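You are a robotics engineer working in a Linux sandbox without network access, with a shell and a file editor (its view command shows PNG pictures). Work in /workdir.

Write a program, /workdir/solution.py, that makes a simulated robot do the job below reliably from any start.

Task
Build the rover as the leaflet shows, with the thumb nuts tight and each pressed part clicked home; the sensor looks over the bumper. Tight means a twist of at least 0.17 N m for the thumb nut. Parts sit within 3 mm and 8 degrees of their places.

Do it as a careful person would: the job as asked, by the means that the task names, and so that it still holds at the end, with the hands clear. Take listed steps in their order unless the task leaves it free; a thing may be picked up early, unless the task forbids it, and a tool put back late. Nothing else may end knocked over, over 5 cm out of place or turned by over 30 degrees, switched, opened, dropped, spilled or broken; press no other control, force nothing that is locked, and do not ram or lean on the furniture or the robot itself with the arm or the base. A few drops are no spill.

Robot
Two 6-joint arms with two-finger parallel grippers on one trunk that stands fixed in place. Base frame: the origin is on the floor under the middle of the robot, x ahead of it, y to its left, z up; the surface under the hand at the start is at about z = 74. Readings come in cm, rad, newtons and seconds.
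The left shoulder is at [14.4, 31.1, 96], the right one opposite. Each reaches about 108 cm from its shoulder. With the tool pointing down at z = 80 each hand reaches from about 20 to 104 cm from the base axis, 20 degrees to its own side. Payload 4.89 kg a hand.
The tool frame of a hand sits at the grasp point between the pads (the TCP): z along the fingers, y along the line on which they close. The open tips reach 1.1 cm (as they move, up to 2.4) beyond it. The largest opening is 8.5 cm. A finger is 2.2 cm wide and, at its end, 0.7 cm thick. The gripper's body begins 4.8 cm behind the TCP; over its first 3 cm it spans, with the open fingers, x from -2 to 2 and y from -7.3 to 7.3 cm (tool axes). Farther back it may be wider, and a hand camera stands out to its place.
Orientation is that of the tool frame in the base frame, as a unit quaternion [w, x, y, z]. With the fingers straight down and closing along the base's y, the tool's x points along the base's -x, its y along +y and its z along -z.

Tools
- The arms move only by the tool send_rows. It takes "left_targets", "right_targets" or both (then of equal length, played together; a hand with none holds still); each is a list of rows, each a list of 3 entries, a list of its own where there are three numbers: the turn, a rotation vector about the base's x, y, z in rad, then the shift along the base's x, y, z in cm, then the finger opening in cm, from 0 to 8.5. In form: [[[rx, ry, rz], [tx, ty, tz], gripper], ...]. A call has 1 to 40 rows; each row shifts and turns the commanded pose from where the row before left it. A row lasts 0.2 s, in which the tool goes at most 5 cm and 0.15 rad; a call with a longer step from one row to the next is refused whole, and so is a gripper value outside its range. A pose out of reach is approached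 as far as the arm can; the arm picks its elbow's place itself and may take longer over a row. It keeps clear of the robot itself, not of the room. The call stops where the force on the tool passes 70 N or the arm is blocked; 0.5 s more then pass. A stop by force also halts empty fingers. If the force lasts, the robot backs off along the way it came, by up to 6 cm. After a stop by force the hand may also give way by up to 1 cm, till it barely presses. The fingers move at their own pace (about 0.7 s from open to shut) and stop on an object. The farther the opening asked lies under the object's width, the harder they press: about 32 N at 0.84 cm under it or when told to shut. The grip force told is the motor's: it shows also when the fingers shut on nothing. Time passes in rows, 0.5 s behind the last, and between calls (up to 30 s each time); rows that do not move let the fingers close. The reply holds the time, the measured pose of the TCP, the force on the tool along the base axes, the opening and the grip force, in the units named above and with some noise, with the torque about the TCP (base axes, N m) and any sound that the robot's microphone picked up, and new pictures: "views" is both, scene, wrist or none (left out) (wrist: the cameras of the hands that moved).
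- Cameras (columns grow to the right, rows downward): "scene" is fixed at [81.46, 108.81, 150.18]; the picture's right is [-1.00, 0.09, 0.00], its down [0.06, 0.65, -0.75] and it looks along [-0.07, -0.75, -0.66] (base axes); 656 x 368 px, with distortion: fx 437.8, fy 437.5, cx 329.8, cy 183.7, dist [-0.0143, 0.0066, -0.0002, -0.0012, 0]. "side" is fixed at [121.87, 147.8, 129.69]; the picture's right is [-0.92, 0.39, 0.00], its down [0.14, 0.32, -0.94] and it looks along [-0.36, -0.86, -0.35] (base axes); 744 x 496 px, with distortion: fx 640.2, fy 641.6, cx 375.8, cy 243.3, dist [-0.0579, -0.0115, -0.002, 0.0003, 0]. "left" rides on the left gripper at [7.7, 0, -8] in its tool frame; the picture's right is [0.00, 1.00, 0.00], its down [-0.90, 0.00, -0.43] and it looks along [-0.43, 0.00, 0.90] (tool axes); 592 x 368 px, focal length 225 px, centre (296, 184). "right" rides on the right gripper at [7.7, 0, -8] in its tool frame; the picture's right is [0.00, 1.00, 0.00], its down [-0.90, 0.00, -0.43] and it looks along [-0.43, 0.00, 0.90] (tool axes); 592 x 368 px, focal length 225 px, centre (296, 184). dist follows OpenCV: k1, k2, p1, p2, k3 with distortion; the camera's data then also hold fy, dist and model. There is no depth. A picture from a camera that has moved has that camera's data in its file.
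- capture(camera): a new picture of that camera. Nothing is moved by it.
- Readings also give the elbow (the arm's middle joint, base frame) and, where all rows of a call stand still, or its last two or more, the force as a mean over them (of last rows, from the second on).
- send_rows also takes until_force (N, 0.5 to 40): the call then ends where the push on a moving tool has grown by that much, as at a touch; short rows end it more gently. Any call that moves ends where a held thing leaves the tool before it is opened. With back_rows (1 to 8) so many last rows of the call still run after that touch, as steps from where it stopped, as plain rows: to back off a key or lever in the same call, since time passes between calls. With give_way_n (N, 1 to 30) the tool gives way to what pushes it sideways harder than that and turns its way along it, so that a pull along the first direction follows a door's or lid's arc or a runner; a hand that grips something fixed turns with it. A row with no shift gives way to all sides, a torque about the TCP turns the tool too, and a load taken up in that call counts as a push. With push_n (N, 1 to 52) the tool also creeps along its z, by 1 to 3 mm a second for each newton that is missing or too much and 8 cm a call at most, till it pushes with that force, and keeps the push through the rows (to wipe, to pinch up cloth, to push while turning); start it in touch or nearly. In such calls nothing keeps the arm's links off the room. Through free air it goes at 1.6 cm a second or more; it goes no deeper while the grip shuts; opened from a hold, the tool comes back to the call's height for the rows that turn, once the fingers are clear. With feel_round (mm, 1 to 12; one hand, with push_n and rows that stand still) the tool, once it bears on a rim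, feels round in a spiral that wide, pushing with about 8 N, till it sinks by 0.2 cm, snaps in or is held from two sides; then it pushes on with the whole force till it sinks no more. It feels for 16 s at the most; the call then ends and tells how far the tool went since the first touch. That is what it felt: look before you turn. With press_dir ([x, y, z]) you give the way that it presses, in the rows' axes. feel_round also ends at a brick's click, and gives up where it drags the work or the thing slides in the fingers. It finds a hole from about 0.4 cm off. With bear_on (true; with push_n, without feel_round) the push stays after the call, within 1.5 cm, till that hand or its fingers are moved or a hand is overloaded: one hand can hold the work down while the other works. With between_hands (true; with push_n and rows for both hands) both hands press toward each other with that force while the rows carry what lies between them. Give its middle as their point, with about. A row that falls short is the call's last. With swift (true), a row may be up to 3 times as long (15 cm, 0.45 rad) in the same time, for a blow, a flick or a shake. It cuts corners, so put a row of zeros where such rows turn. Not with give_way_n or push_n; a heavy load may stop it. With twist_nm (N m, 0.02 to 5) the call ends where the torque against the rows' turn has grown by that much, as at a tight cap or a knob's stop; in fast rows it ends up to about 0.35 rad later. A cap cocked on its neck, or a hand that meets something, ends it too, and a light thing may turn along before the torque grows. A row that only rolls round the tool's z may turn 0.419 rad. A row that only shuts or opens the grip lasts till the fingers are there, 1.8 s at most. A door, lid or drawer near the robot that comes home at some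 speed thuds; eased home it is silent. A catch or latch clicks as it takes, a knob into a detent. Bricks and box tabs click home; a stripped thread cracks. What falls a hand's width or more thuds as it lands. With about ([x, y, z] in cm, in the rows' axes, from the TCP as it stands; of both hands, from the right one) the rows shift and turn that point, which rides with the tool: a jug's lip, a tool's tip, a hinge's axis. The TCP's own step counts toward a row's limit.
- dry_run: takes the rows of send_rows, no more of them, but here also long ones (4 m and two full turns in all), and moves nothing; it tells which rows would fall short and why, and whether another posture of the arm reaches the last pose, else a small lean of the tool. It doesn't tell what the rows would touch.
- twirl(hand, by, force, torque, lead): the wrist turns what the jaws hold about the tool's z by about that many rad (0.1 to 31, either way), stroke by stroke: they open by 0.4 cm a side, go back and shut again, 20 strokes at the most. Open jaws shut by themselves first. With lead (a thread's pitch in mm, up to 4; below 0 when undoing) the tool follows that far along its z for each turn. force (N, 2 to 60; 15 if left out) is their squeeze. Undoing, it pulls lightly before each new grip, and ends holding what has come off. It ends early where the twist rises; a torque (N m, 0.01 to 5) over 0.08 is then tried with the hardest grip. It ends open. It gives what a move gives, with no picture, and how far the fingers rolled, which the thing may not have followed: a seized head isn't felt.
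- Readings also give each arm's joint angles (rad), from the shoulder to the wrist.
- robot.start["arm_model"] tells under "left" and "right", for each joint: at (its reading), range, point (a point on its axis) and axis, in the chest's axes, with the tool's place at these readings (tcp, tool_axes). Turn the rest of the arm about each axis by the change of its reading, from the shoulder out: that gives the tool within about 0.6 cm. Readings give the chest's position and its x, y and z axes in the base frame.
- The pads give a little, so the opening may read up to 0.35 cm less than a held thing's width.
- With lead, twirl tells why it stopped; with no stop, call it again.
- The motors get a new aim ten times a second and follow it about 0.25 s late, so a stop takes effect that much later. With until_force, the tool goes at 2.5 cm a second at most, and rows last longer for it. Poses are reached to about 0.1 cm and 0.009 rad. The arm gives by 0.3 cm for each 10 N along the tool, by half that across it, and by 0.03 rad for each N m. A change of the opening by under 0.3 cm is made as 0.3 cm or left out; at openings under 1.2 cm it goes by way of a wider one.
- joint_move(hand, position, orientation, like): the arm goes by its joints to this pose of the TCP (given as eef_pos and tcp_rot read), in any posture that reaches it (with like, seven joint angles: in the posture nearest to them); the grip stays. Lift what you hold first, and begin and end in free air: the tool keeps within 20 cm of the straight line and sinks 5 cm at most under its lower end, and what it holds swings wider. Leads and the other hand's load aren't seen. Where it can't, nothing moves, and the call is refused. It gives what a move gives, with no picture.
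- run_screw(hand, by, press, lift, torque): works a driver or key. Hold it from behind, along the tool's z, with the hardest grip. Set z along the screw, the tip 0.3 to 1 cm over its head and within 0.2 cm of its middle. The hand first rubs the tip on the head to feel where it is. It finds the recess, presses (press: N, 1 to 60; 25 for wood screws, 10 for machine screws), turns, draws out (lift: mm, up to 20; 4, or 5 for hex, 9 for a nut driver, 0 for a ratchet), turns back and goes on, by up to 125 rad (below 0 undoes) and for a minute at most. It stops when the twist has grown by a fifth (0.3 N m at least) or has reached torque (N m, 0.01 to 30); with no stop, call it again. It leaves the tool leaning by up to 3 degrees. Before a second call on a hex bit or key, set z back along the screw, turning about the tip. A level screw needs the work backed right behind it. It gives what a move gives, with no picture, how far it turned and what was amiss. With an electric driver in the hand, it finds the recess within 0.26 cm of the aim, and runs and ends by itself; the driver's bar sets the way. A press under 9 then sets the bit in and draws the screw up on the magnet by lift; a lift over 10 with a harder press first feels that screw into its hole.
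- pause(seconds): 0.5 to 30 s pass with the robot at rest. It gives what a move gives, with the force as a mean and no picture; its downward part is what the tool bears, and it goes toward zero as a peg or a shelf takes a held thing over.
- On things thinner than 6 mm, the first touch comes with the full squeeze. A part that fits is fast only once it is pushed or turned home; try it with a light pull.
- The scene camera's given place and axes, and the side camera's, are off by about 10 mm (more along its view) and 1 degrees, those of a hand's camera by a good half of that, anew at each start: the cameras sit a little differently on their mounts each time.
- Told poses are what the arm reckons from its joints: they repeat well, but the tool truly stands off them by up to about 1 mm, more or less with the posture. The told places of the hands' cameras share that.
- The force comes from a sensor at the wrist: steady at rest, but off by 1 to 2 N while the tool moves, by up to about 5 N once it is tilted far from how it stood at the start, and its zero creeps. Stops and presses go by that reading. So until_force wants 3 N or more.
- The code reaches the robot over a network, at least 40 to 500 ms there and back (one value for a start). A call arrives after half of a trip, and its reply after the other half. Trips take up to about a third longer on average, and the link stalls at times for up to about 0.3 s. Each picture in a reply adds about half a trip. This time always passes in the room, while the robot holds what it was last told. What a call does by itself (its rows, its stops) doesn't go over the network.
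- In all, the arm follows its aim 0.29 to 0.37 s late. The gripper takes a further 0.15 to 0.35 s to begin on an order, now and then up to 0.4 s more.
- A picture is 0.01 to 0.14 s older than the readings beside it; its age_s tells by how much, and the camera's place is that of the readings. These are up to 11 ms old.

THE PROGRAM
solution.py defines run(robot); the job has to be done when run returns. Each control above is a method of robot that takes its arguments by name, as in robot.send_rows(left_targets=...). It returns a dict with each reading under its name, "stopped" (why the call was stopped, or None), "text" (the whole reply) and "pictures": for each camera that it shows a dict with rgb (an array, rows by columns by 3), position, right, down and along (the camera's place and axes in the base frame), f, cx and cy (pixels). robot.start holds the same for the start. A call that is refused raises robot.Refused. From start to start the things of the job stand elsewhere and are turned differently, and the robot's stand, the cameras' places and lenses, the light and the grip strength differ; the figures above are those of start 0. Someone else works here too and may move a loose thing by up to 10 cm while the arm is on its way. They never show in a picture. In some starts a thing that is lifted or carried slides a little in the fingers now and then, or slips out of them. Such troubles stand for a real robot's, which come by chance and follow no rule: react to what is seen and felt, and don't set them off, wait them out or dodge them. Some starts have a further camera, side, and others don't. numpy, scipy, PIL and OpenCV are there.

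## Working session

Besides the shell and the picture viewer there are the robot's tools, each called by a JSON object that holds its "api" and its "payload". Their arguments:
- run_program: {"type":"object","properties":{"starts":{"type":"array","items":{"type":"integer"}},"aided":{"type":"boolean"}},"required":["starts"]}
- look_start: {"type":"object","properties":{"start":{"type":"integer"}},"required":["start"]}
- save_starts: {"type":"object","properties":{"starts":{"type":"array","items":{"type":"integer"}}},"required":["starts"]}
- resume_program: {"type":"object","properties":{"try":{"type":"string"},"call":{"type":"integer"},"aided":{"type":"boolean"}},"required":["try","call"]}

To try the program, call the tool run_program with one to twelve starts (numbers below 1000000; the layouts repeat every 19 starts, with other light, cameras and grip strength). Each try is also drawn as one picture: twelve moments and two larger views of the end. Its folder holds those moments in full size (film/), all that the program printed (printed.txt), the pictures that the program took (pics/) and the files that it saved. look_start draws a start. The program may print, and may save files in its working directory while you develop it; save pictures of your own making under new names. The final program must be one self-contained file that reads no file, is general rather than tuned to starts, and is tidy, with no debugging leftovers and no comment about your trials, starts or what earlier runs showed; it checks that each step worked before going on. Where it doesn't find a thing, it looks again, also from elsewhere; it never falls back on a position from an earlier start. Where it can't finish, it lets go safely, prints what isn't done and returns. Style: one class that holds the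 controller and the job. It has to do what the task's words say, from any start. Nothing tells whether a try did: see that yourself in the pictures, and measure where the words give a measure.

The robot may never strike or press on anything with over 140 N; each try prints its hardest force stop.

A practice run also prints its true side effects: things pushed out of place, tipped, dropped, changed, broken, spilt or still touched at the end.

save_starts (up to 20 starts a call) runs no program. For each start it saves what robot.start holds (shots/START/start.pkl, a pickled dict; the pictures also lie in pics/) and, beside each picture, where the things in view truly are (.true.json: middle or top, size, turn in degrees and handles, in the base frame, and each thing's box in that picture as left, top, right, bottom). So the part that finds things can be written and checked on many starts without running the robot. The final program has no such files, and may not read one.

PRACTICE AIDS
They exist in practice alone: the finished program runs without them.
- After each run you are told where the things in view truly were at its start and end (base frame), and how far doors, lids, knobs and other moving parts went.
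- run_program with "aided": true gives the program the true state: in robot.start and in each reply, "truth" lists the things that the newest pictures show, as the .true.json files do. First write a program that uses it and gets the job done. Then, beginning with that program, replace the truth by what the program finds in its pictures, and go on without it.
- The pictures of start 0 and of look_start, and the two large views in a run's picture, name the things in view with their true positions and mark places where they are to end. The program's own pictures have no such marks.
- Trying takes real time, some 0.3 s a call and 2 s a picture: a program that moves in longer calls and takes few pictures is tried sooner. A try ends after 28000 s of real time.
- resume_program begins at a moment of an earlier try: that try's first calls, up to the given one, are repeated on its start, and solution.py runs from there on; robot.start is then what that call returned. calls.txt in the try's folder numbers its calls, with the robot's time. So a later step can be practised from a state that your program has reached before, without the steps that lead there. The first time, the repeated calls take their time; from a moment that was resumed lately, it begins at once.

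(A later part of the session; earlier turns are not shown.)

```bash
cd /workdir && cat src/a_geo.py src/b_parts.py
```

```text
"""Builds the practice rover with the left hand, step by step as its leaflet shows.

Lengths are in cm and angles in rad. Poses are 4 x 4 transforms in the robot's base frame.
Each part is a union of coloured convex solids. That model is matched to the pictures of the
hand camera, first by its colours and then by its edges, and it also serves to plan grips.
"""
from functools import lru_cache
from itertools import product
from types import SimpleNamespace as Record

import cv2
import numpy as np
from numpy.linalg import inv as inverse
from scipy.spatial.transform import Rotation

X, Y, Z = np.eye(3)
TURN = 2 * np.pi
TABLE_HEIGHT = 74.0


# ------------------------------------------------------------------------------------ frames

def unit(vector):
    return np.asarray(vector, float) / np.linalg.norm(vector)


def frame(shift=(0, 0, 0), turn=(0, 0, 0)):
    """Transform from a shift and a rotation vector."""
    pose = np.eye(4)
    pose[:3, :3] = Rotation.from_rotvec(np.asarray(turn, float)).as_matrix()
    pose[:3, 3] = shift
    return pose


def upright(x, y, z, yaw=0.0):
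    return frame((x, y, z), yaw * Z)


def apply(pose, points):
    return np.asarray(points, float) @ pose[:3, :3].T + pose[:3, 3]


def shifted(pose, shift):
    result = pose.copy()
    result[:3, 3] += shift
    return result


def turn_of(pose):
    return Rotation.from_matrix(pose[:3, :3]).as_rotvec()


def turn_between(a, b):
    """The shortest rotation vector that takes direction a to direction b."""
    axis = np.cross(a, b)
    sine = np.linalg.norm(axis)
    return axis * np.arctan2(sine, np.dot(a, b)) / max(sine, 1e-9)


def distance(a, b):
    return float(np.linalg.norm(a[:3, 3] - b[:3, 3]))


def heading(vector):
    return float(np.arctan2(vector[1], vector[0]))


def along(angle):
    return np.array([np.cos(angle), np.sin(angle), 0.0])


def wrap(angle, period=TURN):
    return (angle + period / 2) % period - period / 2


# ------------------------------------------------------------------------------------ shapes

def outline(width, depth, radius):
    """Corners of a rectangle with rounded corners."""
    points = []
    for k, (sx, sy) in enumerate(((1, 1), (-1, 1), (-1, -1), (1, -1))):
        for a in (k + np.linspace(0, 1, 5 if radius else 1)) * TURN / 4:
            points.append((sx * (width / 2 - radius) + radius * np.cos(a),
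                           sy * (depth / 2 - radius) + radius * np.sin(a)))
    return np.array(points)


def span(limits):
    return (-limits, limits) if np.isscalar(limits) else limits


def block(colour, x, y, z, radius=0.0, bevel=0.0):
    """Box within the limits (one number means plus and minus), with round corners and a bevel."""
    x, y, z = span(x), span(y), span(z)
    rings = []
    for height, inset in [(z[0], 0), (z[1] - bevel, 0)] + [(z[1], bevel)] * (bevel > 0):
        ring = outline(np.ptp(x) - 2 * inset, np.ptp(y) - 2 * inset, radius and radius - inset)
        rings.append(np.c_[ring + [np.mean(x), np.mean(y)], np.full(len(ring), height)])
    return colour, np.array(rings)


def turned(colour, profile, at=(0, 0, 0), axis=2, sides=20):
    """Solid of revolution from (height, radius) pairs along one of the axes."""
    a = np.arange(sides) * TURN / sides
    rings = np.array([np.c_[r * np.cos(a), r * np.sin(a), np.full(sides, h)] for h, r in profile])
    return colour, np.roll(rings, axis + 1, axis=2) + at


def peg(colour, x, y, z, radius, bevel=0.1):
    profile = [(z[0], radius), (z[1] - bevel, radius), (z[1], radius - bevel)]
    return turned(colour, profile, (x, y, 0), sides=12)


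def spot(colour, x, y, z, radius):
    return turned(colour, [(z - 0.004, radius), (z + 0.004, radius)], (x, y, 0), sides=16)


def moved(pose, solid):
    return solid[0], apply(pose, solid[1])


def make_shape(*solids):
    """Planes (for rays and distances) and edges (for fitting) of a union of convex solids."""
    planes, ends, faces, owner, first = [], [], [], [], [0]
    for index, (_, rings) in enumerate(solids):
        m, n, _ = rings.shape
        after = np.roll(rings, -1, axis=1)
        caps = [np.cross(rings[i] - rings[i, 0], after[i] - rings[i, 0]).sum(0) for i in (0, -1)]
        normal = np.vstack([np.cross(after[1:] - rings[:-1], rings[1:] - after[:-1]).reshape(-1, 3), caps])
        point = np.vstack([rings[:-1].reshape(-1, 3), rings[0, 0], rings[-1, 0]])
        normal /= np.linalg.norm(normal, axis=1, keepdims=True)
        normal *= np.sign((normal * (point - rings.mean((0, 1)))).sum(1))[:, None]
        side = first[-1] + np.arange((m - 1) * n).reshape(m - 1, n)
        stack = np.vstack([np.full(n, side.max() + 1), side, np.full(n, side.max() + 2)])
        planes.append(np.c_[normal, (normal * point).sum(1)])
        ends += [np.stack([rings, after], 2).reshape(-1, 2, 3),
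                 np.stack([rings[:-1], rings[1:]], 2).reshape(-1, 2, 3)]
        faces += [np.c_[stack[:-1].ravel(), stack[1:].ravel()],
                  np.c_[side.ravel(), np.roll(side, 1, axis=1).ravel()]]
        owner += [index] * ((2 * m - 1) * n)
        first.append(first[-1] + len(normal))
    planes, ends, faces = np.vstack(planes), np.vstack(ends), np.vstack(faces)
    middles = np.array([rings.mean((0, 1)) for _, rings in solids])
    radii = [np.linalg.norm(rings - middle, axis=2).max() for (_, rings), middle in zip(solids, middles)]
    low, high = ends.min((0, 1)), ends.max((0, 1))
    return Record(rings=[rings for _, rings in solids], planes=planes, first=first, ends=ends, faces=faces,
                  owner=np.array(owner), sharp=np.prod(planes[faces, :3], axis=1).sum(1) < 0.5,
                  colours=np.array([colour for colour, _ in solids]), middles=middles, radii=np.array(radii),
                  corners=np.array(list(product(*zip(low, high)))), middle=(low + high) / 2,
                  radius=np.linalg.norm(high - low) / 2)


def cast(shape, origin, rays):
    """Distance, solid and plane of the first hit of each unit ray (inf, -1, -1 for a miss)."""
    depth = np.full(len(rays), np.inf)
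    solid, plane = np.full((2, len(rays)), -1)
    toward = shape.middles - origin
    near = (toward ** 2).sum(1) - (rays @ toward.T) ** 2 < shape.radii ** 2
    room = shape.planes[:, 3] - shape.planes[:, :3] @ origin
    for k in np.flatnonzero(near.any(0)):
        which, own = np.flatnonzero(near[:, k]), slice(*shape.first[k:k + 2])
        slope = rays[which] @ shape.planes[own, :3].T + 1e-12
        run = room[own] / slope
        entries = np.where(slope < 0, run, -np.inf)
        entry = entries.max(1)
        hit = (entry > 0) & (entry < np.where(slope > 0, run, np.inf).min(1)) & (entry < depth[which])
        which = which[hit]
        depth[which], solid[which], plane[which] = entry[hit], k, own.start + entries[hit].argmax(1)
    return depth, solid, plane


def room_around(thing, points, enough):
    """How far the nearest of the points keeps from the thing, up to the room that is enough."""
    shape = thing.shape
    points = apply(inverse(thing.pose), points)
    points = points[((points > shape.corners[0] - enough) & (points < shape.corners[-1] + enough)).all(1)]
    if not len(points):
        return enough
    outside = points @ shape.planes[:, :3].T - shape.planes[:, 3]
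    return min(enough, np.maximum.reduceat(outside, shape.first[:-1], axis=1).min())


# ------------------------------------------------------------------------------------ the parts

BLUE, BLACK, GREY, YELLOW, ORANGE, RED, GREEN, PURPLE, TEAL, WOOD, BRASS = range(11)
SIDES = (-1, 1)
STUDS = ((-4.6, -4.6), (4.6, -4.6), (0.0, 8.2))
DECK_Y, DECK_RISER = 1.7, 1.6
RACK_SLOTS = ((-2.75, 0, 3.62), (2.75, 0, 3.62))


def chassis_solids():
    """The origin lies on the table under the axle; the front is toward -y."""
    yield block(GREY, 5.95, (-8.68, 9.37), (1.22, 1.5))
    yield block(BLACK, 5.7, 1.25, (1.5, 1.65))
    yield block(BLACK, 0.52, 1.63, (1.5, 2.85))
    for x, y in STUDS:
        yield peg(GREY, x, y, (1.5, 6.93), 0.23)
    for s in SIDES:
        yield peg(GREY, 3.0 * s, -7.5, (1.5, 2.68), 0.29)
        yield block(BLACK, (5.7 * s, 5.95 * s), 1.25, (1.5, 2.1))
        yield block(BLACK, 1.08, (1.27 * s, 1.63 * s), (1.5, 2.36))
        yield block(BLACK, (3.63 * s, 3.88 * s), (2.63, 6.79), (1.5, 2.28))
        for y in (2.63, 6.54):
            yield block(BLACK, (1.44 * s, 3.63 * s), (y, y + 0.25), (1.5, 2.28))
        for t in SIDES:
            yield block(BLACK, (3.43 * s, 5.65 * s), (1.27 * t, 1.64 * t), (1.5, 2.66))
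            for x in (3.27, 5.49):
                yield block(BLACK, (x * s, (x + 0.26) * s), (1.64 * t, 2.13 * t), (1.5, 2.18))


def rack_solids():
    yield block(WOOD, 5.5, 4.0, (0, 0.6))
    for (x, _, _), s in product(RACK_SLOTS, SIDES):
        yield block(WOOD, (x + s, x + 1.35 * s), 1.65, (0.6, 1.7))
        yield block(WOOD, (x - 1, x + 1), (1.85 * s, 2.2 * s), (0.6, 1.25))


def wheel_solids():
    """The axle runs along x, with the cap toward +x."""
    return [turned(colour, [(x0, r), (x1, r)], axis=0, sides=28) for colour, x0, x1, r in (
        (BLACK, -0.85, 0.85, 2.8), (GREY, -0.86, 0.86, 2.2), (ORANGE, 0.86, 0.88, 0.9), (BLACK, -0.87, -0.86, 0.26))]


SHAPES = {
    'chassis': make_shape(*chassis_solids()),
    'motor': make_shape(
        block(YELLOW, (-0.63, 1.52), 1.2, (0, 2.4)),
        *[turned(colour, [(x0, r), (x1, r)], 1.2 * Z, axis=0) for colour, x0, x1, r in (
            (BLACK, -3.4, -3.08, 1.18), (GREY, -3.08, -0.63, 1.2),
            (BRASS, 1.52, 2.17, 0.5), (GREY, 2.17, 3.35, 0.2))]),
    'clip': make_shape(
        block(ORANGE, 0.9, 2.09, (2.73, 3.1)),
        *[block(ORANGE, 0.9, (1.74 * s, 2.09 * s), (0, 2.73)) for s in SIDES]),
    'wheel': make_shape(*wheel_solids()),
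    'rack': make_shape(*rack_solids()),
    'full rack': make_shape(
        *rack_solids(), *[moved(frame(slot), solid) for slot in RACK_SLOTS for solid in wheel_solids()[:2]]),
    'riser': make_shape(
        block(WOOD, 4.0, 6.0, (0, 0.5)), *[block(WOOD, 4.0, (3.6 * s, 4.8 * s), (0.5, DECK_RISER)) for s in SIDES]),
    'bumper': make_shape(block(RED, 5.58, 1.1, (0, 2.2), 0.5), *[spot(BLACK, 3.0 * s, 0, 0, 0.35) for s in SIDES]),
    'battery': make_shape(
        block(GREEN, 3.45, 1.67, (0, 2.2), 0.4, 0.2),
        block(GREY, 2.15, 1.17, (2.2, 2.204)),
        *[block(GREEN, (x - 0.33, x + 0.33), 0.67, (2.204, 2.208)) for x in (-1.05, 0, 1.05)]),
    'spacer': make_shape(turned(GREY, [(0, 0.8), (3.6, 0.8)]), *[spot(BLACK, 0, 0, z, 0.29) for z in (0, 3.6)]),
    'deck': make_shape(
        block(PURPLE, 5.8, 7.8, (0, 0.4), 0.8),
        block(BLACK, 2.0, (-0.3, 0.9), (0.4, 1.47), bevel=0.1),
        block(BLACK, 1.1, (-6.8, -6.2), (0.4, 1.25), bevel=0.1),
        peg(GREY, -4.2, 5.7, (0.4, 1.3), 0.6), peg(BRASS, 4.2, 5.7, (0.4, 1.33), 0.28),
        *[spot(BLACK, x, y - DECK_Y, 0.4, 0.32) for x, y in STUDS]),
    'nut': make_shape(
        turned(BRASS, [(0.3, 1.22), (1.2, 1.22)]), turned(BRASS, [(0, 0.7), (0.3, 0.7)]),
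        *[spot(BLACK, 0, 0, z, 0.25) for z in (0, 1.2)]),
    'sensor': make_shape(
        block(TEAL, 2.1, 0.8, (0, 2.8), 0.3),
        *[turned(colour, [(y0, r), (y1, r)], (1.15 * s, 0, 1.82), axis=1, sides=16) for s in SIDES
          for colour, y0, y1, r in ((GREY, -1.3, -0.8, 0.75), (BLACK, -1.305, -1.3, 0.59))]),
    'controller': make_shape(
        block(GREY, 2.8, 2.38, (0, 2.08), 0.27), block(BLACK, 2.18, (-0.19, 1.97), (2.08, 2.084)),
        *[spot(colour, x, -1.31, 2.08, 0.37) for colour, x in ((GREEN, -1.4), (BLACK, 0), (RED, 1.4))]),
    'antenna': make_shape(
        turned(BRASS, [(0, 1.05), (1.04, 1.05)]),
        turned(BLACK, [(1.04, 0.72), (3.26, 0.72), (3.78, 0.43)], sides=16),
        turned(BLACK, [(3.78, 0.43), (7.47, 0.33), (7.6, 0.2)], sides=16)),
    'beacon': make_shape(
        turned(BLACK, [(0, 1.14), (1.0, 1.14)]),
        turned(ORANGE, [(1.0, 1.09), (2.33, 1.09), (3.07, 0.88), (3.3, 0.3)])),
    'leaflet': make_shape(moved(frame(0.55 * Z, -0.51 * X), block(GREY, 21.0, (0, 1.0), (0, 29.7)))),
}
# The turns about their upright and about their x axis after which things look the same again.
YAW_PERIODS = {'chassis': TURN, 'deck': TURN, 'full rack': np.pi, 'bumper': np.pi, 'battery': np.pi, 'clip': np.pi,
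               'controller': TURN, 'sensor': TURN, 'motor': TURN, 'wheel': TURN,
               'beacon': 0, 'antenna': 0, 'nut': 0, 'spacer': 0}
ROLL_PERIODS = {'wheel': 1e-6, 'motor': TURN / 4, 'spacer': np.pi}


def make_thing(kind, pose):
    return Record(kind=kind, shape=SHAPES[kind], pose=pose, lost=False,
                  trusted=kind in ('leaflet', 'riser', 'full rack'))


def placed(thing, pose):
    """A trial copy of the thing at another pose."""
    return Record(kind=thing.kind, shape=thing.shape, pose=pose)


def centre_of(thing):
    return apply(thing.pose, thing.shape.middle)


def above_table(thing):
    return (thing.shape.ends[:, 0] @ thing.pose[2, :3]).min() + thing.pose[2, 3] - TABLE_HEIGHT


def grounded(thing):
    return shifted(thing.pose, -above_table(thing) * Z)


def stands(thing):
    return thing.pose[2, 2] > 0.98


def levelled(thing):
    """The thing's pose, tilted about its centre till it is upright or upside down."""
    tilt = turn_between(thing.pose[:3, 2], np.copysign(Z, thing.pose[2, 2]))
    return frame(centre_of(thing), tilt) @ frame(-centre_of(thing)) @ thing.pose


def righted(kind, pose, up):
    """Of the poses in which a part looks the same, the one whose top points most nearly up."""
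    x, y, z = up @ pose[:3, :3]
    period, middle = ROLL_PERIODS.get(kind, TURN), SHAPES[kind].middle
    roll = np.arctan2(-y, z) - wrap(np.arctan2(-y, z), period)
    spin = np.arctan2(y, x) if YAW_PERIODS[kind] == 0 and abs(z) < 0.9 else 0.0
    return pose @ frame(middle, spin * Z) @ frame(turn=roll * X) @ frame(-middle)


def among(thing, things):
    return any(thing is other for other in things)


def joined(things):
    """The things as one body, in the frame of the first."""
    home = inverse(things[0].pose)
    solids = [moved(home @ thing.pose, solid)
              for thing in things for solid in zip(thing.shape.colours, thing.shape.rings)]
    return Record(kind=things[0].kind, shape=make_shape(*solids), pose=things[0].pose)


@lru_cache(maxsize=None)
def surface(kind):
    """Points all over the surface of a kind of thing."""
    shape = SHAPES[kind]
    spacing = max(0.35, shape.radius / 22)
    points = []
    for rings in shape.rings:
        rings = np.array([rings[0] * 0 + rings[0].mean(0), *rings, rings[-1] * 0 + rings[-1].mean(0)])
        for a, b, c, d in zip(*[r.reshape(-1, 3) for side in (rings[:-1], rings[1:])
                                for r in (side, np.roll(side, 1, axis=1))]):
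            u, v = (np.linspace(0, 1, 2 + int(np.linalg.norm(sides, axis=1).max() / spacing))
                    for sides in ([a - b, c - d], [a - c, b - d]))
            near, far = a + np.outer(u, b - a), c + np.outer(u, d - c)
            points.append((near + v[:, None, None] * (far - near)).reshape(-1, 3))
    points = np.vstack(points)
    return points[np.unique(np.rint(points / (0.6 * spacing)), axis=0, return_index=True)[1]]


def cloud_of(things):
    return np.vstack([np.zeros((0, 3))] + [apply(thing.pose, surface(thing.kind)) for thing in things])


def finger_tip(gap):
    """How far the finger tips reach beyond the TCP at this opening."""
    return np.sqrt(5.61 ** 2 - (gap / 2 - 0.6) ** 2) - 3.16


def finger_solids(gap):
    half, tip = gap / 2, finger_tip(gap)
    root = tip - 3.75
    for s in SIDES:
        yield block(BLACK, 1.1, (half * s, (half + 0.7) * s), (root, tip))
        yield block(BLACK, 0.75, ((half + 0.7) * s, (half + 1.25) * s), (root, tip - 0.8))
        yield BLACK, np.array([block(BLACK, x, (inner * s, outer * s), (z, z))[1][0] for x, inner, outer, z in (
            (1.75, half, half + 1.7, root), (1.75, half * 0.9, half + 3.2, root - 1.4))])
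        yield BLACK, np.array([block(BLACK, x, (inner * s, outer * s), (z, z))[1][0] for x, inner, outer, z in (
            (1.9, half * 0.9, half + 3.2, root - 1.4), (1.9, 0.5, 6 + 0.16 * gap, -8.5))])


@lru_cache(maxsize=None)
def finger_shape(gap):
    return make_shape(*finger_solids(gap), block(BLACK, 2.0, 4.0, (-9.5, -4.8)))
```

```bash
cd /workdir && cat src/d_arm.py
```

```text
# ------------------------------------------------------------------------------------ the arms

SHOULDERS = {'left': np.array([6.0, 42.0, 96.0]), 'right': np.array([6.0, -42.0, 96.0])}
UPPER_ARM, FOREARM, WRIST_OFFSET, WRIST_LINK, TOOL_LENGTH = 42.5, 39.2, 13.4, 10.0, 24.2
ARM_RADIUS = 6.0
# The height that the bulky joint at the end of the forearm keeps above the table.
KNEE_HEIGHT = 12.0


def posture(hand, tool):
    """The arm at this tool pose: reach to spare, roll and bend of the wrist, and points along it."""
    mirror = np.array([1, 1 if hand == 'left' else -1, 1])
    wrist = (apply(tool, -TOOL_LENGTH * Z) - SHOULDERS[hand]) * mirror
    plane = frame(turn=(heading(wrist) + np.arcsin(WRIST_OFFSET / max(np.hypot(*wrist[:2]), 20))) * Z)[:3, :3]
    wrist, axes = wrist @ plane, plane.T @ (tool[:3, :3] * np.outer(mirror, mirror))
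    link = unit([-axes[2, 2], 0, axes[0, 2]])
    knee = (wrist - WRIST_LINK * link) * [1, 0, 1]
    stretch = np.linalg.norm(knee)
    bend = np.arccos(min(1, (stretch ** 2 + UPPER_ARM ** 2 - FOREARM ** 2) / (2 * stretch * UPPER_ARM)))
    elbow = UPPER_ARM * apply(frame(turn=-bend * Y), knee / stretch)
    chain = np.array([elbow, knee, wrist - WRIST_LINK * link, wrist, wrist + 9 * axes[:, 2]])
    return Record(spare=UPPER_ARM + FOREARM - stretch, askew=abs(axes[1, 2]),
                  roll=np.arctan2(link @ axes[:, 1], -link @ axes[:, 0]) * mirror[1],
                  chain=chain @ plane.T * mirror + SHOULDERS[hand])


def reachable(hand, tool, spare=0.8):
    arm = posture(hand, tool)
    return spare < arm.spare < 60 and abs(arm.roll) < 2.9 and arm.askew < 0.9


@lru_cache(maxsize=None)
def gripper_shape(gap):
    """The fingers as they are, and the body and the camera with a margin."""
    return make_shape(*finger_solids(gap), block(BLACK, 2.1, 4.1, (-9.5, -4.8)),
                      turned(BLACK, [(-16, 4.4), (-8.5, 4.4)], sides=10),
                      block(BLACK, (-6.2, 10.8), 2.8, (-12.5, -7.2)))


@lru_cache(maxsize=None)
def tips_shape(gap):
    return make_shape(*list(finger_solids(gap))[::4])


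def clearance(hand, tool, gap, cloud, enough=1.0):
    """The room that gripper and arm keep from the table and the points, up to what is enough."""
    gripper = Record(shape=gripper_shape(round(gap, 1)), pose=tool)
    chain = posture(hand, tool).chain
    room = min(room_around(gripper, cloud, enough), chain[1, 2] - KNEE_HEIGHT - TABLE_HEIGHT,
               above_table(gripper) + 0.75 * (above_table(gripper) > 0.2))
    high = cloud[cloud[:, 2] > chain[:, 2].min() - ARM_RADIUS - enough]
    for a, b in zip(chain, chain[1:]) if len(high) else ():
        share = np.clip((high - a) @ (b - a) / ((b - a) @ (b - a)), 0, 1)
        room = min(room, np.linalg.norm(high - a - np.outer(share, b - a), axis=1).min() - ARM_RADIUS)
    return room


def route(hand, start, goal, stride):
    """Poses from start to goal, a row apart; the tool rolls the way that the wrist allows."""
    swing = turn_between(start[:3, 2], goal[:3, 2])
    roll = turn_of(inverse(frame(turn=swing) @ start) @ goal)[2]
    allowed = posture(hand, goal).roll - posture(hand, start).roll
    roll = allowed + wrap(roll - allowed)
    count = int(np.ceil(max(distance(start, goal) / stride, np.hypot(np.linalg.norm(swing), roll) / 0.145, 1)))
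    poses = []
    for share in np.arange(1, count + 1) / count:
        poses.append(frame(turn=share * swing) @ start @ frame(turn=share * roll * Z))
        poses[-1][:3, 3] = (1 - share) * start[:3, 3] + share * goal[:3, 3]
    return poses


def drawn_in(hand, tool, spare):
    """The tool moved toward the shoulder till the arm has this much reach to spare."""
    return shifted(tool, min(posture(hand, tool).spare - spare, 0) * along(outward(hand, tool[:3, 3])))


def pointing(yaw, lean=0.0):
    """The tool pointing down, but leaning toward yaw, with the camera on the far side from that."""
    return frame(turn=yaw * Z) @ frame(turn=(np.pi - lean) * Y)


def backed(tool, way):
    """The tool drawn back along its fingers."""
    return tool @ frame(-way * Z)


def vantage(point, away, yaw, lean):
    """The tool pose from which the camera sees the point, clear of the fingers, from so far away."""
    tool = pointing(yaw, lean)
    return shifted(tool, point - apply(tool @ LENS, away * unit([0, -0.15, 1])))


def outward(hand, point):
    return heading(point - SHOULDERS[hand])


# ------------------------------------------------------------------------------------ grips

def pinch(width, middle, turns, seating=None, bites=(1.2, 0.9, 0.6, 0.3), aside=0.6):
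    """Two faces to hold a part by: across its y axis, turned by any one of the turns.

    A bite is how far the finger tips go past the middle. The seating one is for putting the
    part in its place; a pinch without it only serves to carry the part. Leaning fingers may
    also grip so far aside, which keeps their corners off the table.
    """
    return Record(width=width, frames=[frame(middle, turn) for turn in turns], seating=seating, bites=bites,
                  asides=(0, -aside, aside))


# How far the tool can tilt near the table: at all, and with the camera underneath.
MOST_TILT, MOST_TILT_ON_CAMERA = 1.05, 0.7
ACROSS, ENDWISE = [0 * Z], [TURN / 4 * Z]
ALL_ROUND = np.outer(np.radians(range(0, 180, 15)), Z)
PINCHES = {
    'motor': [pinch(2.4, (0.45, 0, 1.5), ACROSS, 0.3), pinch(2.4, (-1.7, 0, 1.0), ACROSS),
              pinch(6.75, (0, 0, 1.2), ENDWISE, bites=(0.7, 0.4))],
    'clip': [pinch(4.2, (0, 0, 2.3), ACROSS, 0.4), *[pinch(1.8, (0, 1.3 * s, 2.4), ENDWISE) for s in SIDES]],
    'wheel': [pinch(5.6, (0, 0, 0), ACROSS, 0.9),
              *[pinch(5.6, (0.4 * s, 0, 0), np.outer(np.radians(range(-90, 90, 5)), X), bites=(0.8, 0.4, 0.2))
                for s in SIDES],
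              pinch(1.8, (0, 0, 0), ENDWISE, bites=(0.3, -0.4, -1.0, -1.5, -2.0))],
    'bumper': [pinch(2.2, (0, 0, 1.2), ACROSS, 0.7),
               *[pinch(2.2, (x, 0, 1.1), [0 * X, TURN / 4 * X], bites=(0.7, -0.5)) for x in (0, -2.5, 2.5)]],
    'battery': [pinch(7.0, (0, 0, 1.4), ENDWISE, 0.35), *[pinch(3.4, (x, 0, 1.3), ACROSS) for x in (0, -1.3, 1.3)]],
    'spacer': [pinch(1.6, (0, 0, 2.4), ALL_ROUND, 0.4)],
    'deck': [pinch(1.2, (0, 0.3, 0.95), ACROSS, 0.4)],
    'nut': [pinch(2.5, (0, 0, 0.75), ALL_ROUND, 0.5, bites=(0.9, 0.6, 0.3, 0.1), aside=0.9)],
    'sensor': [pinch(4.2, (0, 0, 1.9), ENDWISE, 0.4), pinch(2.1, (0, -0.25, 1.8), ACROSS)],
    'controller': [pinch(4.8, (0, 0, 1.1), ACROSS, 0.6), pinch(5.6, (0, 0, 1.1), ENDWISE, 0.6)],
    'antenna': [pinch(1.45, (0, 0, 2.8), ALL_ROUND, 1.6)],
    'beacon': [pinch(2.2, (0, 0, 1.2), ALL_ROUND, 0.8), pinch(2.2, (0, 0, 1.8), ALL_ROUND)],
}


def grips_of(faces, base, bite, pitch=0.0, aside=0.0, play=1.3):
    """Tool poses, in the part's frame, that take a pinch at a pitch about its axis, either way round."""
    pose = base @ frame(turn=(np.pi + pitch) * Y) @ frame((aside, 0, bite - finger_tip(faces.width)))
    return [Record(pose=pose @ frame(turn=side * Z), width=faces.width,
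                   opening=min(faces.width + play, 8.5), release=min(faces.width + 0.7, 8.5)) for side in (0, np.pi)]


def lean_of(tool):
    return float(np.arccos(np.clip(-tool[2, 2], -1, 1)))


def grip_cost(tool, gap, cloud, least):
    """How awkward it is to come down into this pose; inf where it can't be done."""
    if not all(reachable('left', backed(tool, way), 0.2) for way in (0, 4)):
        return np.inf
    arm = posture('left', tool)
    room = min(clearance('left', backed(tool, way), gap, cloud) for way in (0, 1.5, 3.5))
    return 2 * (1 - room) + 0.1 * arm.roll ** 2 + 0.6 * max(1.5 - arm.spare, 0) if room > least else np.inf


def seating_grips(part, target, cloud):
    """The best grip to pick the part up by, and the same as it is to be at the target; or None."""
    options = []
    alike = YAW_PERIODS[part.kind] < TURN
    for faces in PINCHES[part.kind]:
        if faces.seating and stands(part):
            grips = [grip for base in faces.frames for grip in grips_of(faces, base, faces.seating)]
            picks = [grip_cost(part.pose @ grip.pose, grip.opening, cloud, 0.3) for grip in grips]
            places = [grip_cost(target @ grip.pose, grip.release, cloud, 0.05) for grip in grips]
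            options += [(picks[i] + places[k], grips[i], grips[k])
                        for i, k in product(range(len(grips)), repeat=2) if alike or i == k]
    cost, pick, place = min(options, key=lambda option: option[0], default=(np.inf, None, None))
    return (pick, place) if cost < np.inf else None


def landing(kind, in_hand, gap):
    """How a held part can be set down on its foot, or else on a side: the cost, and the tool's tilt."""
    axes, size = righted(kind, in_hand, -Z)[:3, :3], np.ptp(SHAPES[kind].corners, axis=0)
    options = []
    for top in np.vstack([np.eye(3), -np.eye(3)]):
        wanted = turn_between(axes @ top, -Z)
        tilt = wanted / max(1, np.linalg.norm(wanted) / MOST_TILT, -wanted[1] / MOST_TILT_ON_CAMERA)
        tool = pointing(0.0) @ frame(turn=tilt)
        up = tool[2, :3] @ axes / size
        if up @ top > 1.2 * np.abs(up - top * (up @ top)).max():
            fall = (above_table(Record(shape=SHAPES[kind], pose=tool @ in_hand))
                    - above_table(Record(shape=gripper_shape(gap), pose=tool)))
            options.append((np.arccos(top[2]) + 2 * np.linalg.norm(wanted - tilt) + max(fall, 0), tilt))
    return min(options, key=lambda option: option[0], default=(TURN, np.zeros(3)))


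def carrying_grip(part, cloud, play=1.3, least=0.2):
    """A grip, leaning as little as may be, to pick the part up by and set it down upright; or None."""
    options = []
    for rank, faces in enumerate(PINCHES[part.kind]):
        for base, pitch in product(faces.frames, np.radians(range(-180, 180, 5))):
            tool = part.pose @ base @ frame(turn=(np.pi + pitch) * Y)
            lean, shallow = lean_of(tool), backed(tool, finger_tip(faces.width) - min(faces.bites))
            if lean < MOST_TILT + 0.05 and posture('left', shallow).spare > -0.3:
                options += [(2 * lean + 0.8 * (1.2 - bite) + 0.6 * abs(aside) + 0.3 * min(rank, 1),
                             (faces, base, bite, pitch, aside, play))
                            for bite, aside in product(faces.bites, faces.asides if lean > 0.4 else (0,))]
    best = (np.inf, None)
    near = cloud[np.linalg.norm(cloud - centre_of(part), axis=1) < part.shape.radius + 2]
    for cost, choice in sorted(options, key=lambda option: option[0]):
        if cost >= best[0]:
            break
        grips = grips_of(*choice)
        tips = Record(shape=tips_shape(grips[0].opening), pose=part.pose @ grips[0].pose)
        for grip in grips if above_table(tips) > 0.2 and room_around(tips, near, 0.3) > least else ():
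            tool = part.pose @ grip.pose
            if reachable('left', tool, 0.2) and above_table(Record(shape=gripper_shape(grip.width), pose=tool)) > 0.2:
                total = cost + 4 * landing(part.kind, inverse(grip.pose), grip.width)[0]
                total += grip_cost(tool, grip.opening, cloud, least) if total < best[0] else 0
                best = min(best, (total, grip), key=lambda option: option[0])
    return best[1]


def touching(point, cloud):
    """The handiest tool pose in which the shut finger tips rest on the point; or None."""
    best = (np.inf, None)
    for lean, yaw in product((0, 0.35, -0.35, 0.7, -0.7, -MOST_TILT), np.arange(24) * TURN / 24):
        tool = pointing(yaw, lean)
        tool = shifted(tool, point - apply(tool, [1.1 * np.sign(lean), 0, finger_tip(0)]))
        if 4 * abs(lean) < best[0]:
            best = min(best, (4 * abs(lean) + grip_cost(tool, 0, cloud, 0.1), tool), key=lambda option: option[0])
    return best[1]


def summit(part):
    """Of the highest points of a part, the one most nearly over its centre."""
    points = cloud_of([part])
    points = points[points[:, 2] > points[:, 2].max() - 0.1]
    return points[np.linalg.norm((points - centre_of(part))[:, :2], axis=1).argmin()]


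def drag_for(part, tool, cloud, on_top):
    """The level shift that drags the part, with the tool on it, into the open and within reach; or None."""
    def merit(shift):
        reach = np.linalg.norm((centre_of(part) + shift - SHOULDERS['left'])[:2])
        return room(shift) - 0.4 * max(reach - 90, 0) - 0.05 * np.linalg.norm(shift)

    def room(shift):
        return room_around(placed(part, shifted(part.pose, shift)), cloud, 5)

    best, least = (merit(0 * Z) + 0.3, None), min(room(0 * Z) - 0.15, 0.4)
    for angle in np.arange(24) * TURN / 24:
        for shift in np.outer(np.arange(1, 13), along(angle)):
            hand = shifted(tool, shift)
            if (room(shift) < least or not on_top(centre_of(part) + shift)
                    or not reachable('left', hand, 0.2) or clearance('left', hand, 0, cloud) < 0.1):
                break
            best = max(best, (merit(shift), shift), key=lambda option: option[0])
    return best[1]
```

```bash
cd /workdir && sed -n 1,360p src/f_job.py
```

```text
# ------------------------------------------------------------------------------------ the job

def make_step(kind, base, place, entry, pressed=False):
    """A part's place on its base, and how far from there it is still free."""
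    return Record(kind=kind, base=base, place=place, entry=entry, pressed=pressed, part=None, fast=False)


def leaflet_steps():
    return [
        *[make_step('motor', 'chassis', upright(3.975 * s, 0, 1.65, np.pi * (s < 0)), 1.3) for s in SIDES],
        *[make_step('clip', 'chassis', upright(4.5 * s, 0, 1.5), 1.3, True) for s in SIDES],
        *[make_step('wheel', 'chassis', upright(7.1 * s, 0, 2.85, np.pi * (s < 0)), 1.2, True) for s in SIDES[::-1]],
        make_step('bumper', 'chassis', upright(0, -7.5, 1.5), 1.2, True),
        make_step('battery', 'chassis', upright(0, 4.71, 1.5), 0.8),
        *[make_step('spacer', 'chassis', upright(x, y, 1.5), 5.45) for x, y in STUDS],
        make_step('deck', 'chassis', upright(0, DECK_Y, 5.1), 1.85),
        *[make_step('nut', 'chassis', upright(x, y, 5.5), 1.45) for x, y in STUDS],
        make_step('sensor', 'deck', upright(0, -6.5, 0.4), 0.85, True),
        make_step('controller', 'deck', upright(0, 0.3, 0.4), 1.1, True),
        make_step('beacon', 'deck', upright(-4.2, 5.7, 0.4), 0.95, True),
        make_step('antenna', 'deck', upright(4.2, 5.7, 0.4), 0.95, True)]


KIT = {'deck': 1, 'full rack': 1, 'bumper': 1, 'battery': 1, 'controller': 1, 'sensor': 1, 'motor': 2,
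       'beacon': 1, 'clip': 2, 'antenna': 1, 'nut': 3, 'spacer': 3}
# Reach and bearing of the left hand for views of the whole table, as seen from its shoulder.
OVERVIEWS = ((74, 0.0), (57, -0.5), (78, -0.3), (62, 0.25), (52, -0.85), (42, -0.3))
# Heights at which the hand may travel (0 for straight on), and the reach that it then keeps to spare.
LOW_WAYS = ((0, 0), (83, 1), (85, 2), (87, 2))
HIGH_WAYS = ((89, 3), (95, 5), (95, 15), (105, 12), (108, 25))
THREAD_PITCH_MM, THREAD_LENGTH, FIRST_ROLL = 0.8, 0.48, -1.3
# The twist at the wrist that a nut is turned to, and the least that will do, with a margin for the hand's push.
FULL_NM, TIGHT_NM = 0.3, 0.25
# How far a pose may be off, along and about the axes.
STEADY = np.array([0.03, 0.03, 0, 0, 0, 0.003])
IN_PLACE = np.array([0.2, 0.2, 0.2, 0.03, 0.03, 0.03])
HELD_FIRMLY = np.array([0.1, 0.05, 0.02, 0.003, 0.003, 0.01])
HELD_LOOSELY = np.array([0.04, 0.05, 0.5, 0.01, 0.04, 0.01])
ATTEMPTS = 5


class RoverBuilder:
    """Moves the arms, keeps track of the things on the table, and works through the leaflet.

    Whatever goes wrong raises a RuntimeError, upon which the step in hand is tried again.
    """

    def __init__(self, robot):
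        self.robot = robot
        self.readings = dict(robot.start)
        self.aim = {hand: self.tool(hand) for hand in SHOULDERS}
        self.opening = {hand: min(self.gap(hand), 8.5) for hand in SHOULDERS}
        self.mount = np.eye(4)
        self.things = []
        self.rover = []
        self.overviews = []
        self.blocked = []
        self.held = None
        self.steps = leaflet_steps()
        self.step = self.steps[0]

    # -------------------------------------------------------------------------------- moving

    def call(self, control, **arguments):
        try:
            reply = getattr(self.robot, control)(**arguments)
        except self.robot.Refused as refusal:
            raise RuntimeError(f'the robot refused a call: {refusal}') from refusal
        self.readings.update(reply)
        # A pressed part snaps as it goes home, and pops if it comes out again.
        for sound in str(reply.get('heard')).split(', '):
            if sound in ('snap', 'pop') and self.step.pressed:
                self.step.fast = sound == 'snap'
        return reply

    def tool(self, hand='left'):
        w, x, y, z = self.readings[f'{hand}_tcp_rot']
        return frame(self.readings[f'{hand}_eef_pos'], Rotation.from_quat([x, y, z, w]).as_rotvec())

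    def gap(self, hand='left'):
        return self.readings[f'{hand}_finger_gap']

    def move(self, goal, hand='left', stride=4.5, **options):
        """Go straight to the goal; gives the reason if the arm stopped on the way."""
        poses = [self.aim[hand]] + route(hand, self.aim[hand], goal, stride)
        rows = [[turn_of(b @ inverse(a)).tolist(), (b - a)[:3, 3].tolist(), float(self.opening[hand])]
                for a, b in zip(poses, poses[1:])]
        for first in range(0, len(rows), 40):
            stopped = self.call('send_rows', **{f'{hand}_targets': rows[first:first + 40]}, **options)['stopped']
            if stopped:
                break
        self.aim[hand] = self.tool(hand) if stopped else goal
        self.check_load()
        return stopped

    def go(self, goal, hand='left', stride=4.5, **options):
        """A move that has to get through."""
        stopped = self.move(goal, hand, stride, **options)
        if stopped:
            raise RuntimeError(f'the {hand} hand was stopped: {stopped}')
        if distance(self.tool(hand), goal) > 0.15:
            self.aim[hand] = self.tool(hand)

    def check_load(self):
        if self.held and self.gap() < self.held.width - 0.6:
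            part, self.held = self.held, None
            part.pose, part.lost = self.tool() @ part.in_hand, True
            raise RuntimeError(f'the {part.kind} slipped out of the fingers')

    def push(self, force, rows=5, **options):
        """Press along the fingers for a moment; a push of 1 N takes the load off again."""
        still = [[[0, 0, 0], [0, 0, 0], float(self.opening['left'])]] * rows
        self.call('send_rows', left_targets=still, push_n=force, **options)
        self.aim['left'] = self.tool()
        self.check_load()

    def set_fingers(self, opening):
        self.opening['left'] = opening
        self.move(self.aim['left'])

    def obstacles(self, *but):
        return cloud_of([thing for thing in self.things if not thing.lost and not among(thing, (self.held, *but))])

    def room(self, tool, cloud, enough=1.2):
        """The room that the left hand and its load would have at this pose."""
        room = clearance('left', tool, self.gap(), cloud, enough)
        if self.held:
            load = placed(self.held, tool @ self.held.in_hand)
            room = min(room, room_around(load, cloud, enough), above_table(load))
        return room

    def way_to(self, goal):
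        """Corners of a free way to the goal, or None; only near its ends may it be as narrow as they are."""
        start, cloud = self.aim['left'], self.obstacles()
        ends = [(end, self.room(end, cloud)) for end in (start, goal)]

        def free(pose):
            least = min(1.2, *(room + 0.2 * max(distance(pose, end) - 4, 0) for end, room in ends)) - 0.1
            return reachable('left', pose, 0.1) and self.room(pose, cloud) > least

        for height, spare in HIGH_WAYS if any(thing.lost for thing in self.things) else LOW_WAYS + HIGH_WAYS:
            corners = [drawn_in('left', shifted(end, max(height - end[2, 3], 0) * Z), spare)
                       for end in (start, goal) if height] + [goal]
            if all(free(pose) for a, b in zip([start] + corners, corners) for pose in route('left', a, b, 1.5)):
                return corners
        return None

    def travel(self, goal):
        """Go to the goal by a free way, more gently with a part in hand."""
        corners = self.way_to(goal)
        if corners is None:
            raise RuntimeError('the hand has no free way')
        for corner in corners:
            if not np.allclose(corner, self.aim['left'], atol=0.01):
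                self.go(corner, stride=2.5 if self.held else 4.5)

    # -------------------------------------------------------------------------------- looking

    def look(self):
        """A view from where the hand is; loose things that are gone from it are noted as lost."""
        picture = self.call('capture', camera='left')['pictures']['left']
        view = make_view(picture, self.mount, self.gap())
        if self.held:
            self.held.pose = view.tool @ self.held.in_hand
        for thing in vanished(view, self.things):
            thing.lost |= not (thing.trusted or among(thing, self.rover + [self.step.part]))
        return view

    def look_at(self, point, away, turn=0.0, lean=0.0):
        """A view of the point from the first free place near the wanted one, or None."""
        cloud = self.obstacles()
        changes = product((0, 4, 10, 16), (0, 0.3, 0.6, 0.8), (0, -0.4, 0.4, -turn / 2, -turn))
        for farther, more, aside in sorted(changes, key=lambda change: np.abs(change) @ [0.3, 2, 1.5]):
            tool = vantage(point, away + farther, outward('left', point) + turn + aside, lean + more)
            if reachable('left', tool) and self.room(tool, cloud, enough=2.5) > 2 and self.way_to(tool):
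                self.travel(tool)
                return self.look()
        return None

    def look_around(self, point, away, sides):
        """Views of the point from as many as possible of the sides, each a turn and a lean."""
        return list(filter(None, [self.look_at(point, away, *side) for side in sides]))

    def overview(self, reach, bearing):
        self.travel(shifted(pointing(bearing - 0.4), SHOULDERS['left'] + reach * along(bearing) + 11 * Z))
        return self.look()

    def all_of(self, kind):
        return [thing for thing in self.things if thing.kind == kind]

    def others(self, thing):
        return [other for other in self.things if other is not thing and not other.lost]

    def calibrate(self, views, blurs):
        """Fit the place of the camera on the hand together with all things known."""
        fit(self.things, views, self.things, ON_TABLE, blurs, calibrate=True)
        self.mount = inverse(views[0].told) @ views[0].pose

    def take_stock(self, kind, count, views):
        """Find so many things of a kind; while in doubt, look closer at the candidates, and then farther afield."""
        inspected = []
        while True:
            found = [thing for thing in find(kind, views, self.things) if thing.likeness > FAINT][:count + 1]
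            weakest, rival = ([thing.likeness for thing in found] + [0] * (count + 1))[count - 1:count + 1]
            doubtful = [centre_of(thing) for thing in found if thing.likeness < max(LIKELY, rival + 0.15) and self.rover
                        and all(np.linalg.norm(centre_of(thing) - place) > 4 for place in inspected)]
            if weakest > max(LIKELY, rival + 0.15):
                break
            if doubtful:
                inspected.append(doubtful[0])
                views += self.look_around(doubtful[0], 23, [(0, 0)])
            elif len(self.overviews) < len(OVERVIEWS) and weakest < rival + 0.3:
                self.overviews.append(self.overview(*OVERVIEWS[len(self.overviews)]))
                views.append(self.overviews[-1])
            elif weakest > POSSIBLE:
                break
            else:
                raise RuntimeError(f'no {kind} was found')
        self.things += found[:count]

    def survey(self):
        """Park the right hand, and find everything on the table."""
        self.go(shifted(pointing(0.0), SHOULDERS['right'] + [36, 2, 12]), 'right')
        self.set_fingers(8.5)
        self.overviews = [self.overview(*place) for place in OVERVIEWS[:2]]
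        views = list(self.overviews)
        self.take_stock('chassis', 1, views)
        self.rover = self.things[:1]
        centre = apply(self.rover[0].pose, 1.5 * Z)
        self.things.append(find_leaflet(views, self.things, centre))
        views += self.look_around(centre, 21, ((-1.6, 0.2), (-0.2, -0.15), (0.3, 0.5), (1.8, 0.2)))
        self.calibrate(views, (10, 6, 3, 2))
        for kind, count in KIT.items():
            self.take_stock(kind, count, views)
            if kind == 'bumper':
                self.calibrate(views, (4, 2, 1))
        rack = self.all_of('full rack')[0]
        rack.kind, rack.shape = 'rack', SHAPES['rack']
        self.things += [make_thing('wheel', rack.pose @ frame(slot)) for slot in RACK_SLOTS]
        views += self.look_around(centre_of(rack), 22, ((-0.7, 0.3), (0.5, 0.3)))
        for wheel in self.all_of('wheel'):
            self.face_cap(wheel, views[-2:])
        self.calibrate(views, (3, 2, 1, 0.8))
        self.things.append(make_thing('riser', shifted(self.all_of('deck')[0].pose, -DECK_RISER * Z)))
        self.overviews = [against(view, self.things) for view in self.overviews]

    def face_cap(self, wheel, views):
        """Settle which way round a wheel stands."""
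        ways = spun(wheel, (0, np.pi))
        fit(ways, views, self.others(wheel), ON_TABLE)
        masks = [covered(view, [view.fingers]) for view in views]
        wheel.pose = max(ways, key=lambda way: rate(way, views, masks)).pose

    def shows(self, part, view):
        """Whether the view shows the part about where it should be; if so, its pose is refined."""
        trial = placed(part, part.pose)
        turns = YAW_PERIODS[part.kind] > 0 or not stands(part)
        fit([trial], [view], self.others(part), ON_TABLE * [1, 1, 1, 1, 1, turns], (5, 2.5, 1.2, 0.8))
        if trial.support > SEEN:
            part.pose = trial.pose
        return trial.support > SEEN

    def places_to_search(self, part):
        """Where a lost part was last, and then wherever a view of the table shows a stray patch of its colour."""
        searched = [centre_of(part) * [1, 1, 0] + (TABLE_HEIGHT + 1) * Z]
        yield searched[0]
        for where in OVERVIEWS:
            view = against(self.overview(*where), self.others(part))
            hidden = view.tints[BLUE] > 128
            for place in colour_patches(view, hidden, *SIGNS[part.kind]):
                if (all(np.linalg.norm(place - other) > 12 for other in searched)
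                        and on_table(view, view.depth == 0, place, part.shape.radius + 1)):
                    searched.append(place)
                    yield place

    def search(self, part):
        """The best find of a lost part: seen from above at the likely places, and then closely from all round."""
        best = None
        for place in self.places_to_search(part):
            found = None
            for away, sides in ((25, ((-1.3, 0), (0, 0), (1.3, 0))), (18, ((2, 0.35), (0, 0.35), (-2, 0.35)))):
                views = self.look_around(place, away, sides)
                found = find_stray(part.kind, views, self.others(part), place) if len(views) > 1 else found
                if not found:
                    break
                place = centre_of(found)
            if found and found.likeness > (best.likeness if best else POSSIBLE):
                best = found
                if best.likeness > LIKELY:
                    break
        return best

    def find_lost(self):
        """Search for each part that isn't where it was."""
        for part in [thing for thing in self.things if thing.lost]:
            found = self.search(part)
            if found is None:
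                raise RuntimeError(f'the {part.kind} was not found again')
            part.pose, part.lost, part.trusted = found.pose, False, distance(found.pose, part.pose) < 0.3

    def track_rover(self, view, freedom=STEADY, search=False):
        """Refit the rover, as far as it is built, as one body; False if the view doesn't show it."""
        body = joined(self.rover)
        others = [thing for thing in self.things if not among(thing, self.rover) and not thing.lost]
        if search:
            hidden = covered(view, others + [view.fingers])
            body = best_match([view], [hidden], spun(body, np.arange(36) * TURN / 36), square(12, 25))
        fit([body], [view], others, freedom, (3, 1.5, 0.8) if freedom is STEADY else (8, 4, 2, 1, 0.8))
        if body.support < SEEN:
            return False
        change = body.pose @ inverse(self.rover[0].pose)
        for part in self.rover:
            part.pose = change @ part.pose
        return True

    def locate_rover(self):
        """Take a good look at the rover, which may have shifted."""
        for turn in (0, 1.2, -1.2):
            view = self.look_at(apply(self.rover[0].pose, 3 * Z), 25, turn)
            if view and (self.track_rover(view, ON_TABLE) or self.track_rover(view, ON_TABLE, search=True)):
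                return
        raise RuntimeError('the rover was not found again')

    def measure_load(self, view):
        """Refit the held part in the fingers; it counts as having slid only if that fits clearly better."""
        part = self.held
        firm, *slid = (placed(part, shifted(part.pose, -way * Z)) for way in (0, 0, 0.4, 0.8))
        fit([firm], [view], self.others(part), HELD_FIRMLY, (1.5, 0.8), axes=view.tool)
        fit(slid, [view], self.others(part), HELD_LOOSELY, (3, 1.5, 0.8), axes=view.tool)
        firm.support += 0.1 * (distance(firm.pose, part.pose) < 0.15)
        part.pose = max([firm] + slid, key=lambda trial: trial.support).pose
        part.in_hand = inverse(view.tool) @ part.pose

    def sits(self, step, allowed=0.3):
        """Whether the part is seen in its place, give or take so much."""
        for turn in (None, 0.8, -0.8):
            view = self.look() if turn is None else self.look_at(self.target(step)[:3, 3], 20, turn)
            if view and self.track_rover(view, ON_TABLE):
                trial = placed(step.part, self.target(step))
                freedom = IN_PLACE * [1, 1, 1, 1, 1, YAW_PERIODS[step.kind] > 0]
                fit([trial], [view], self.others(step.part), freedom)
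                off = inverse(self.target(step)) @ trial.pose
                if trial.support > SEEN and distance(off, np.eye(4)) < allowed and np.linalg.norm(turn_of(off)) < 0.1:
                    step.part.pose, step.part.lost = trial.pose if step.kind == 'deck' else self.target(step), False
                    return True
        return False

    # -------------------------------------------------------------------------------- handling

    def pick(self, part, grip):
        """Take the part up by this grip; False if it or another thing has turned out to be elsewhere."""
        planned = part.pose
        self.set_fingers(grip.opening)
        self.travel(backed(planned @ grip.pose, 4.5))
        part.lost = not self.shows(part, self.look())
        off = inverse(planned) @ part.pose
        if (any(thing.lost for thing in self.things) or distance(off, np.eye(4)) > 0.6
                or np.linalg.norm(turn_of(off)) > 0.15):
            return False
        tool = part.pose @ grip.pose
```

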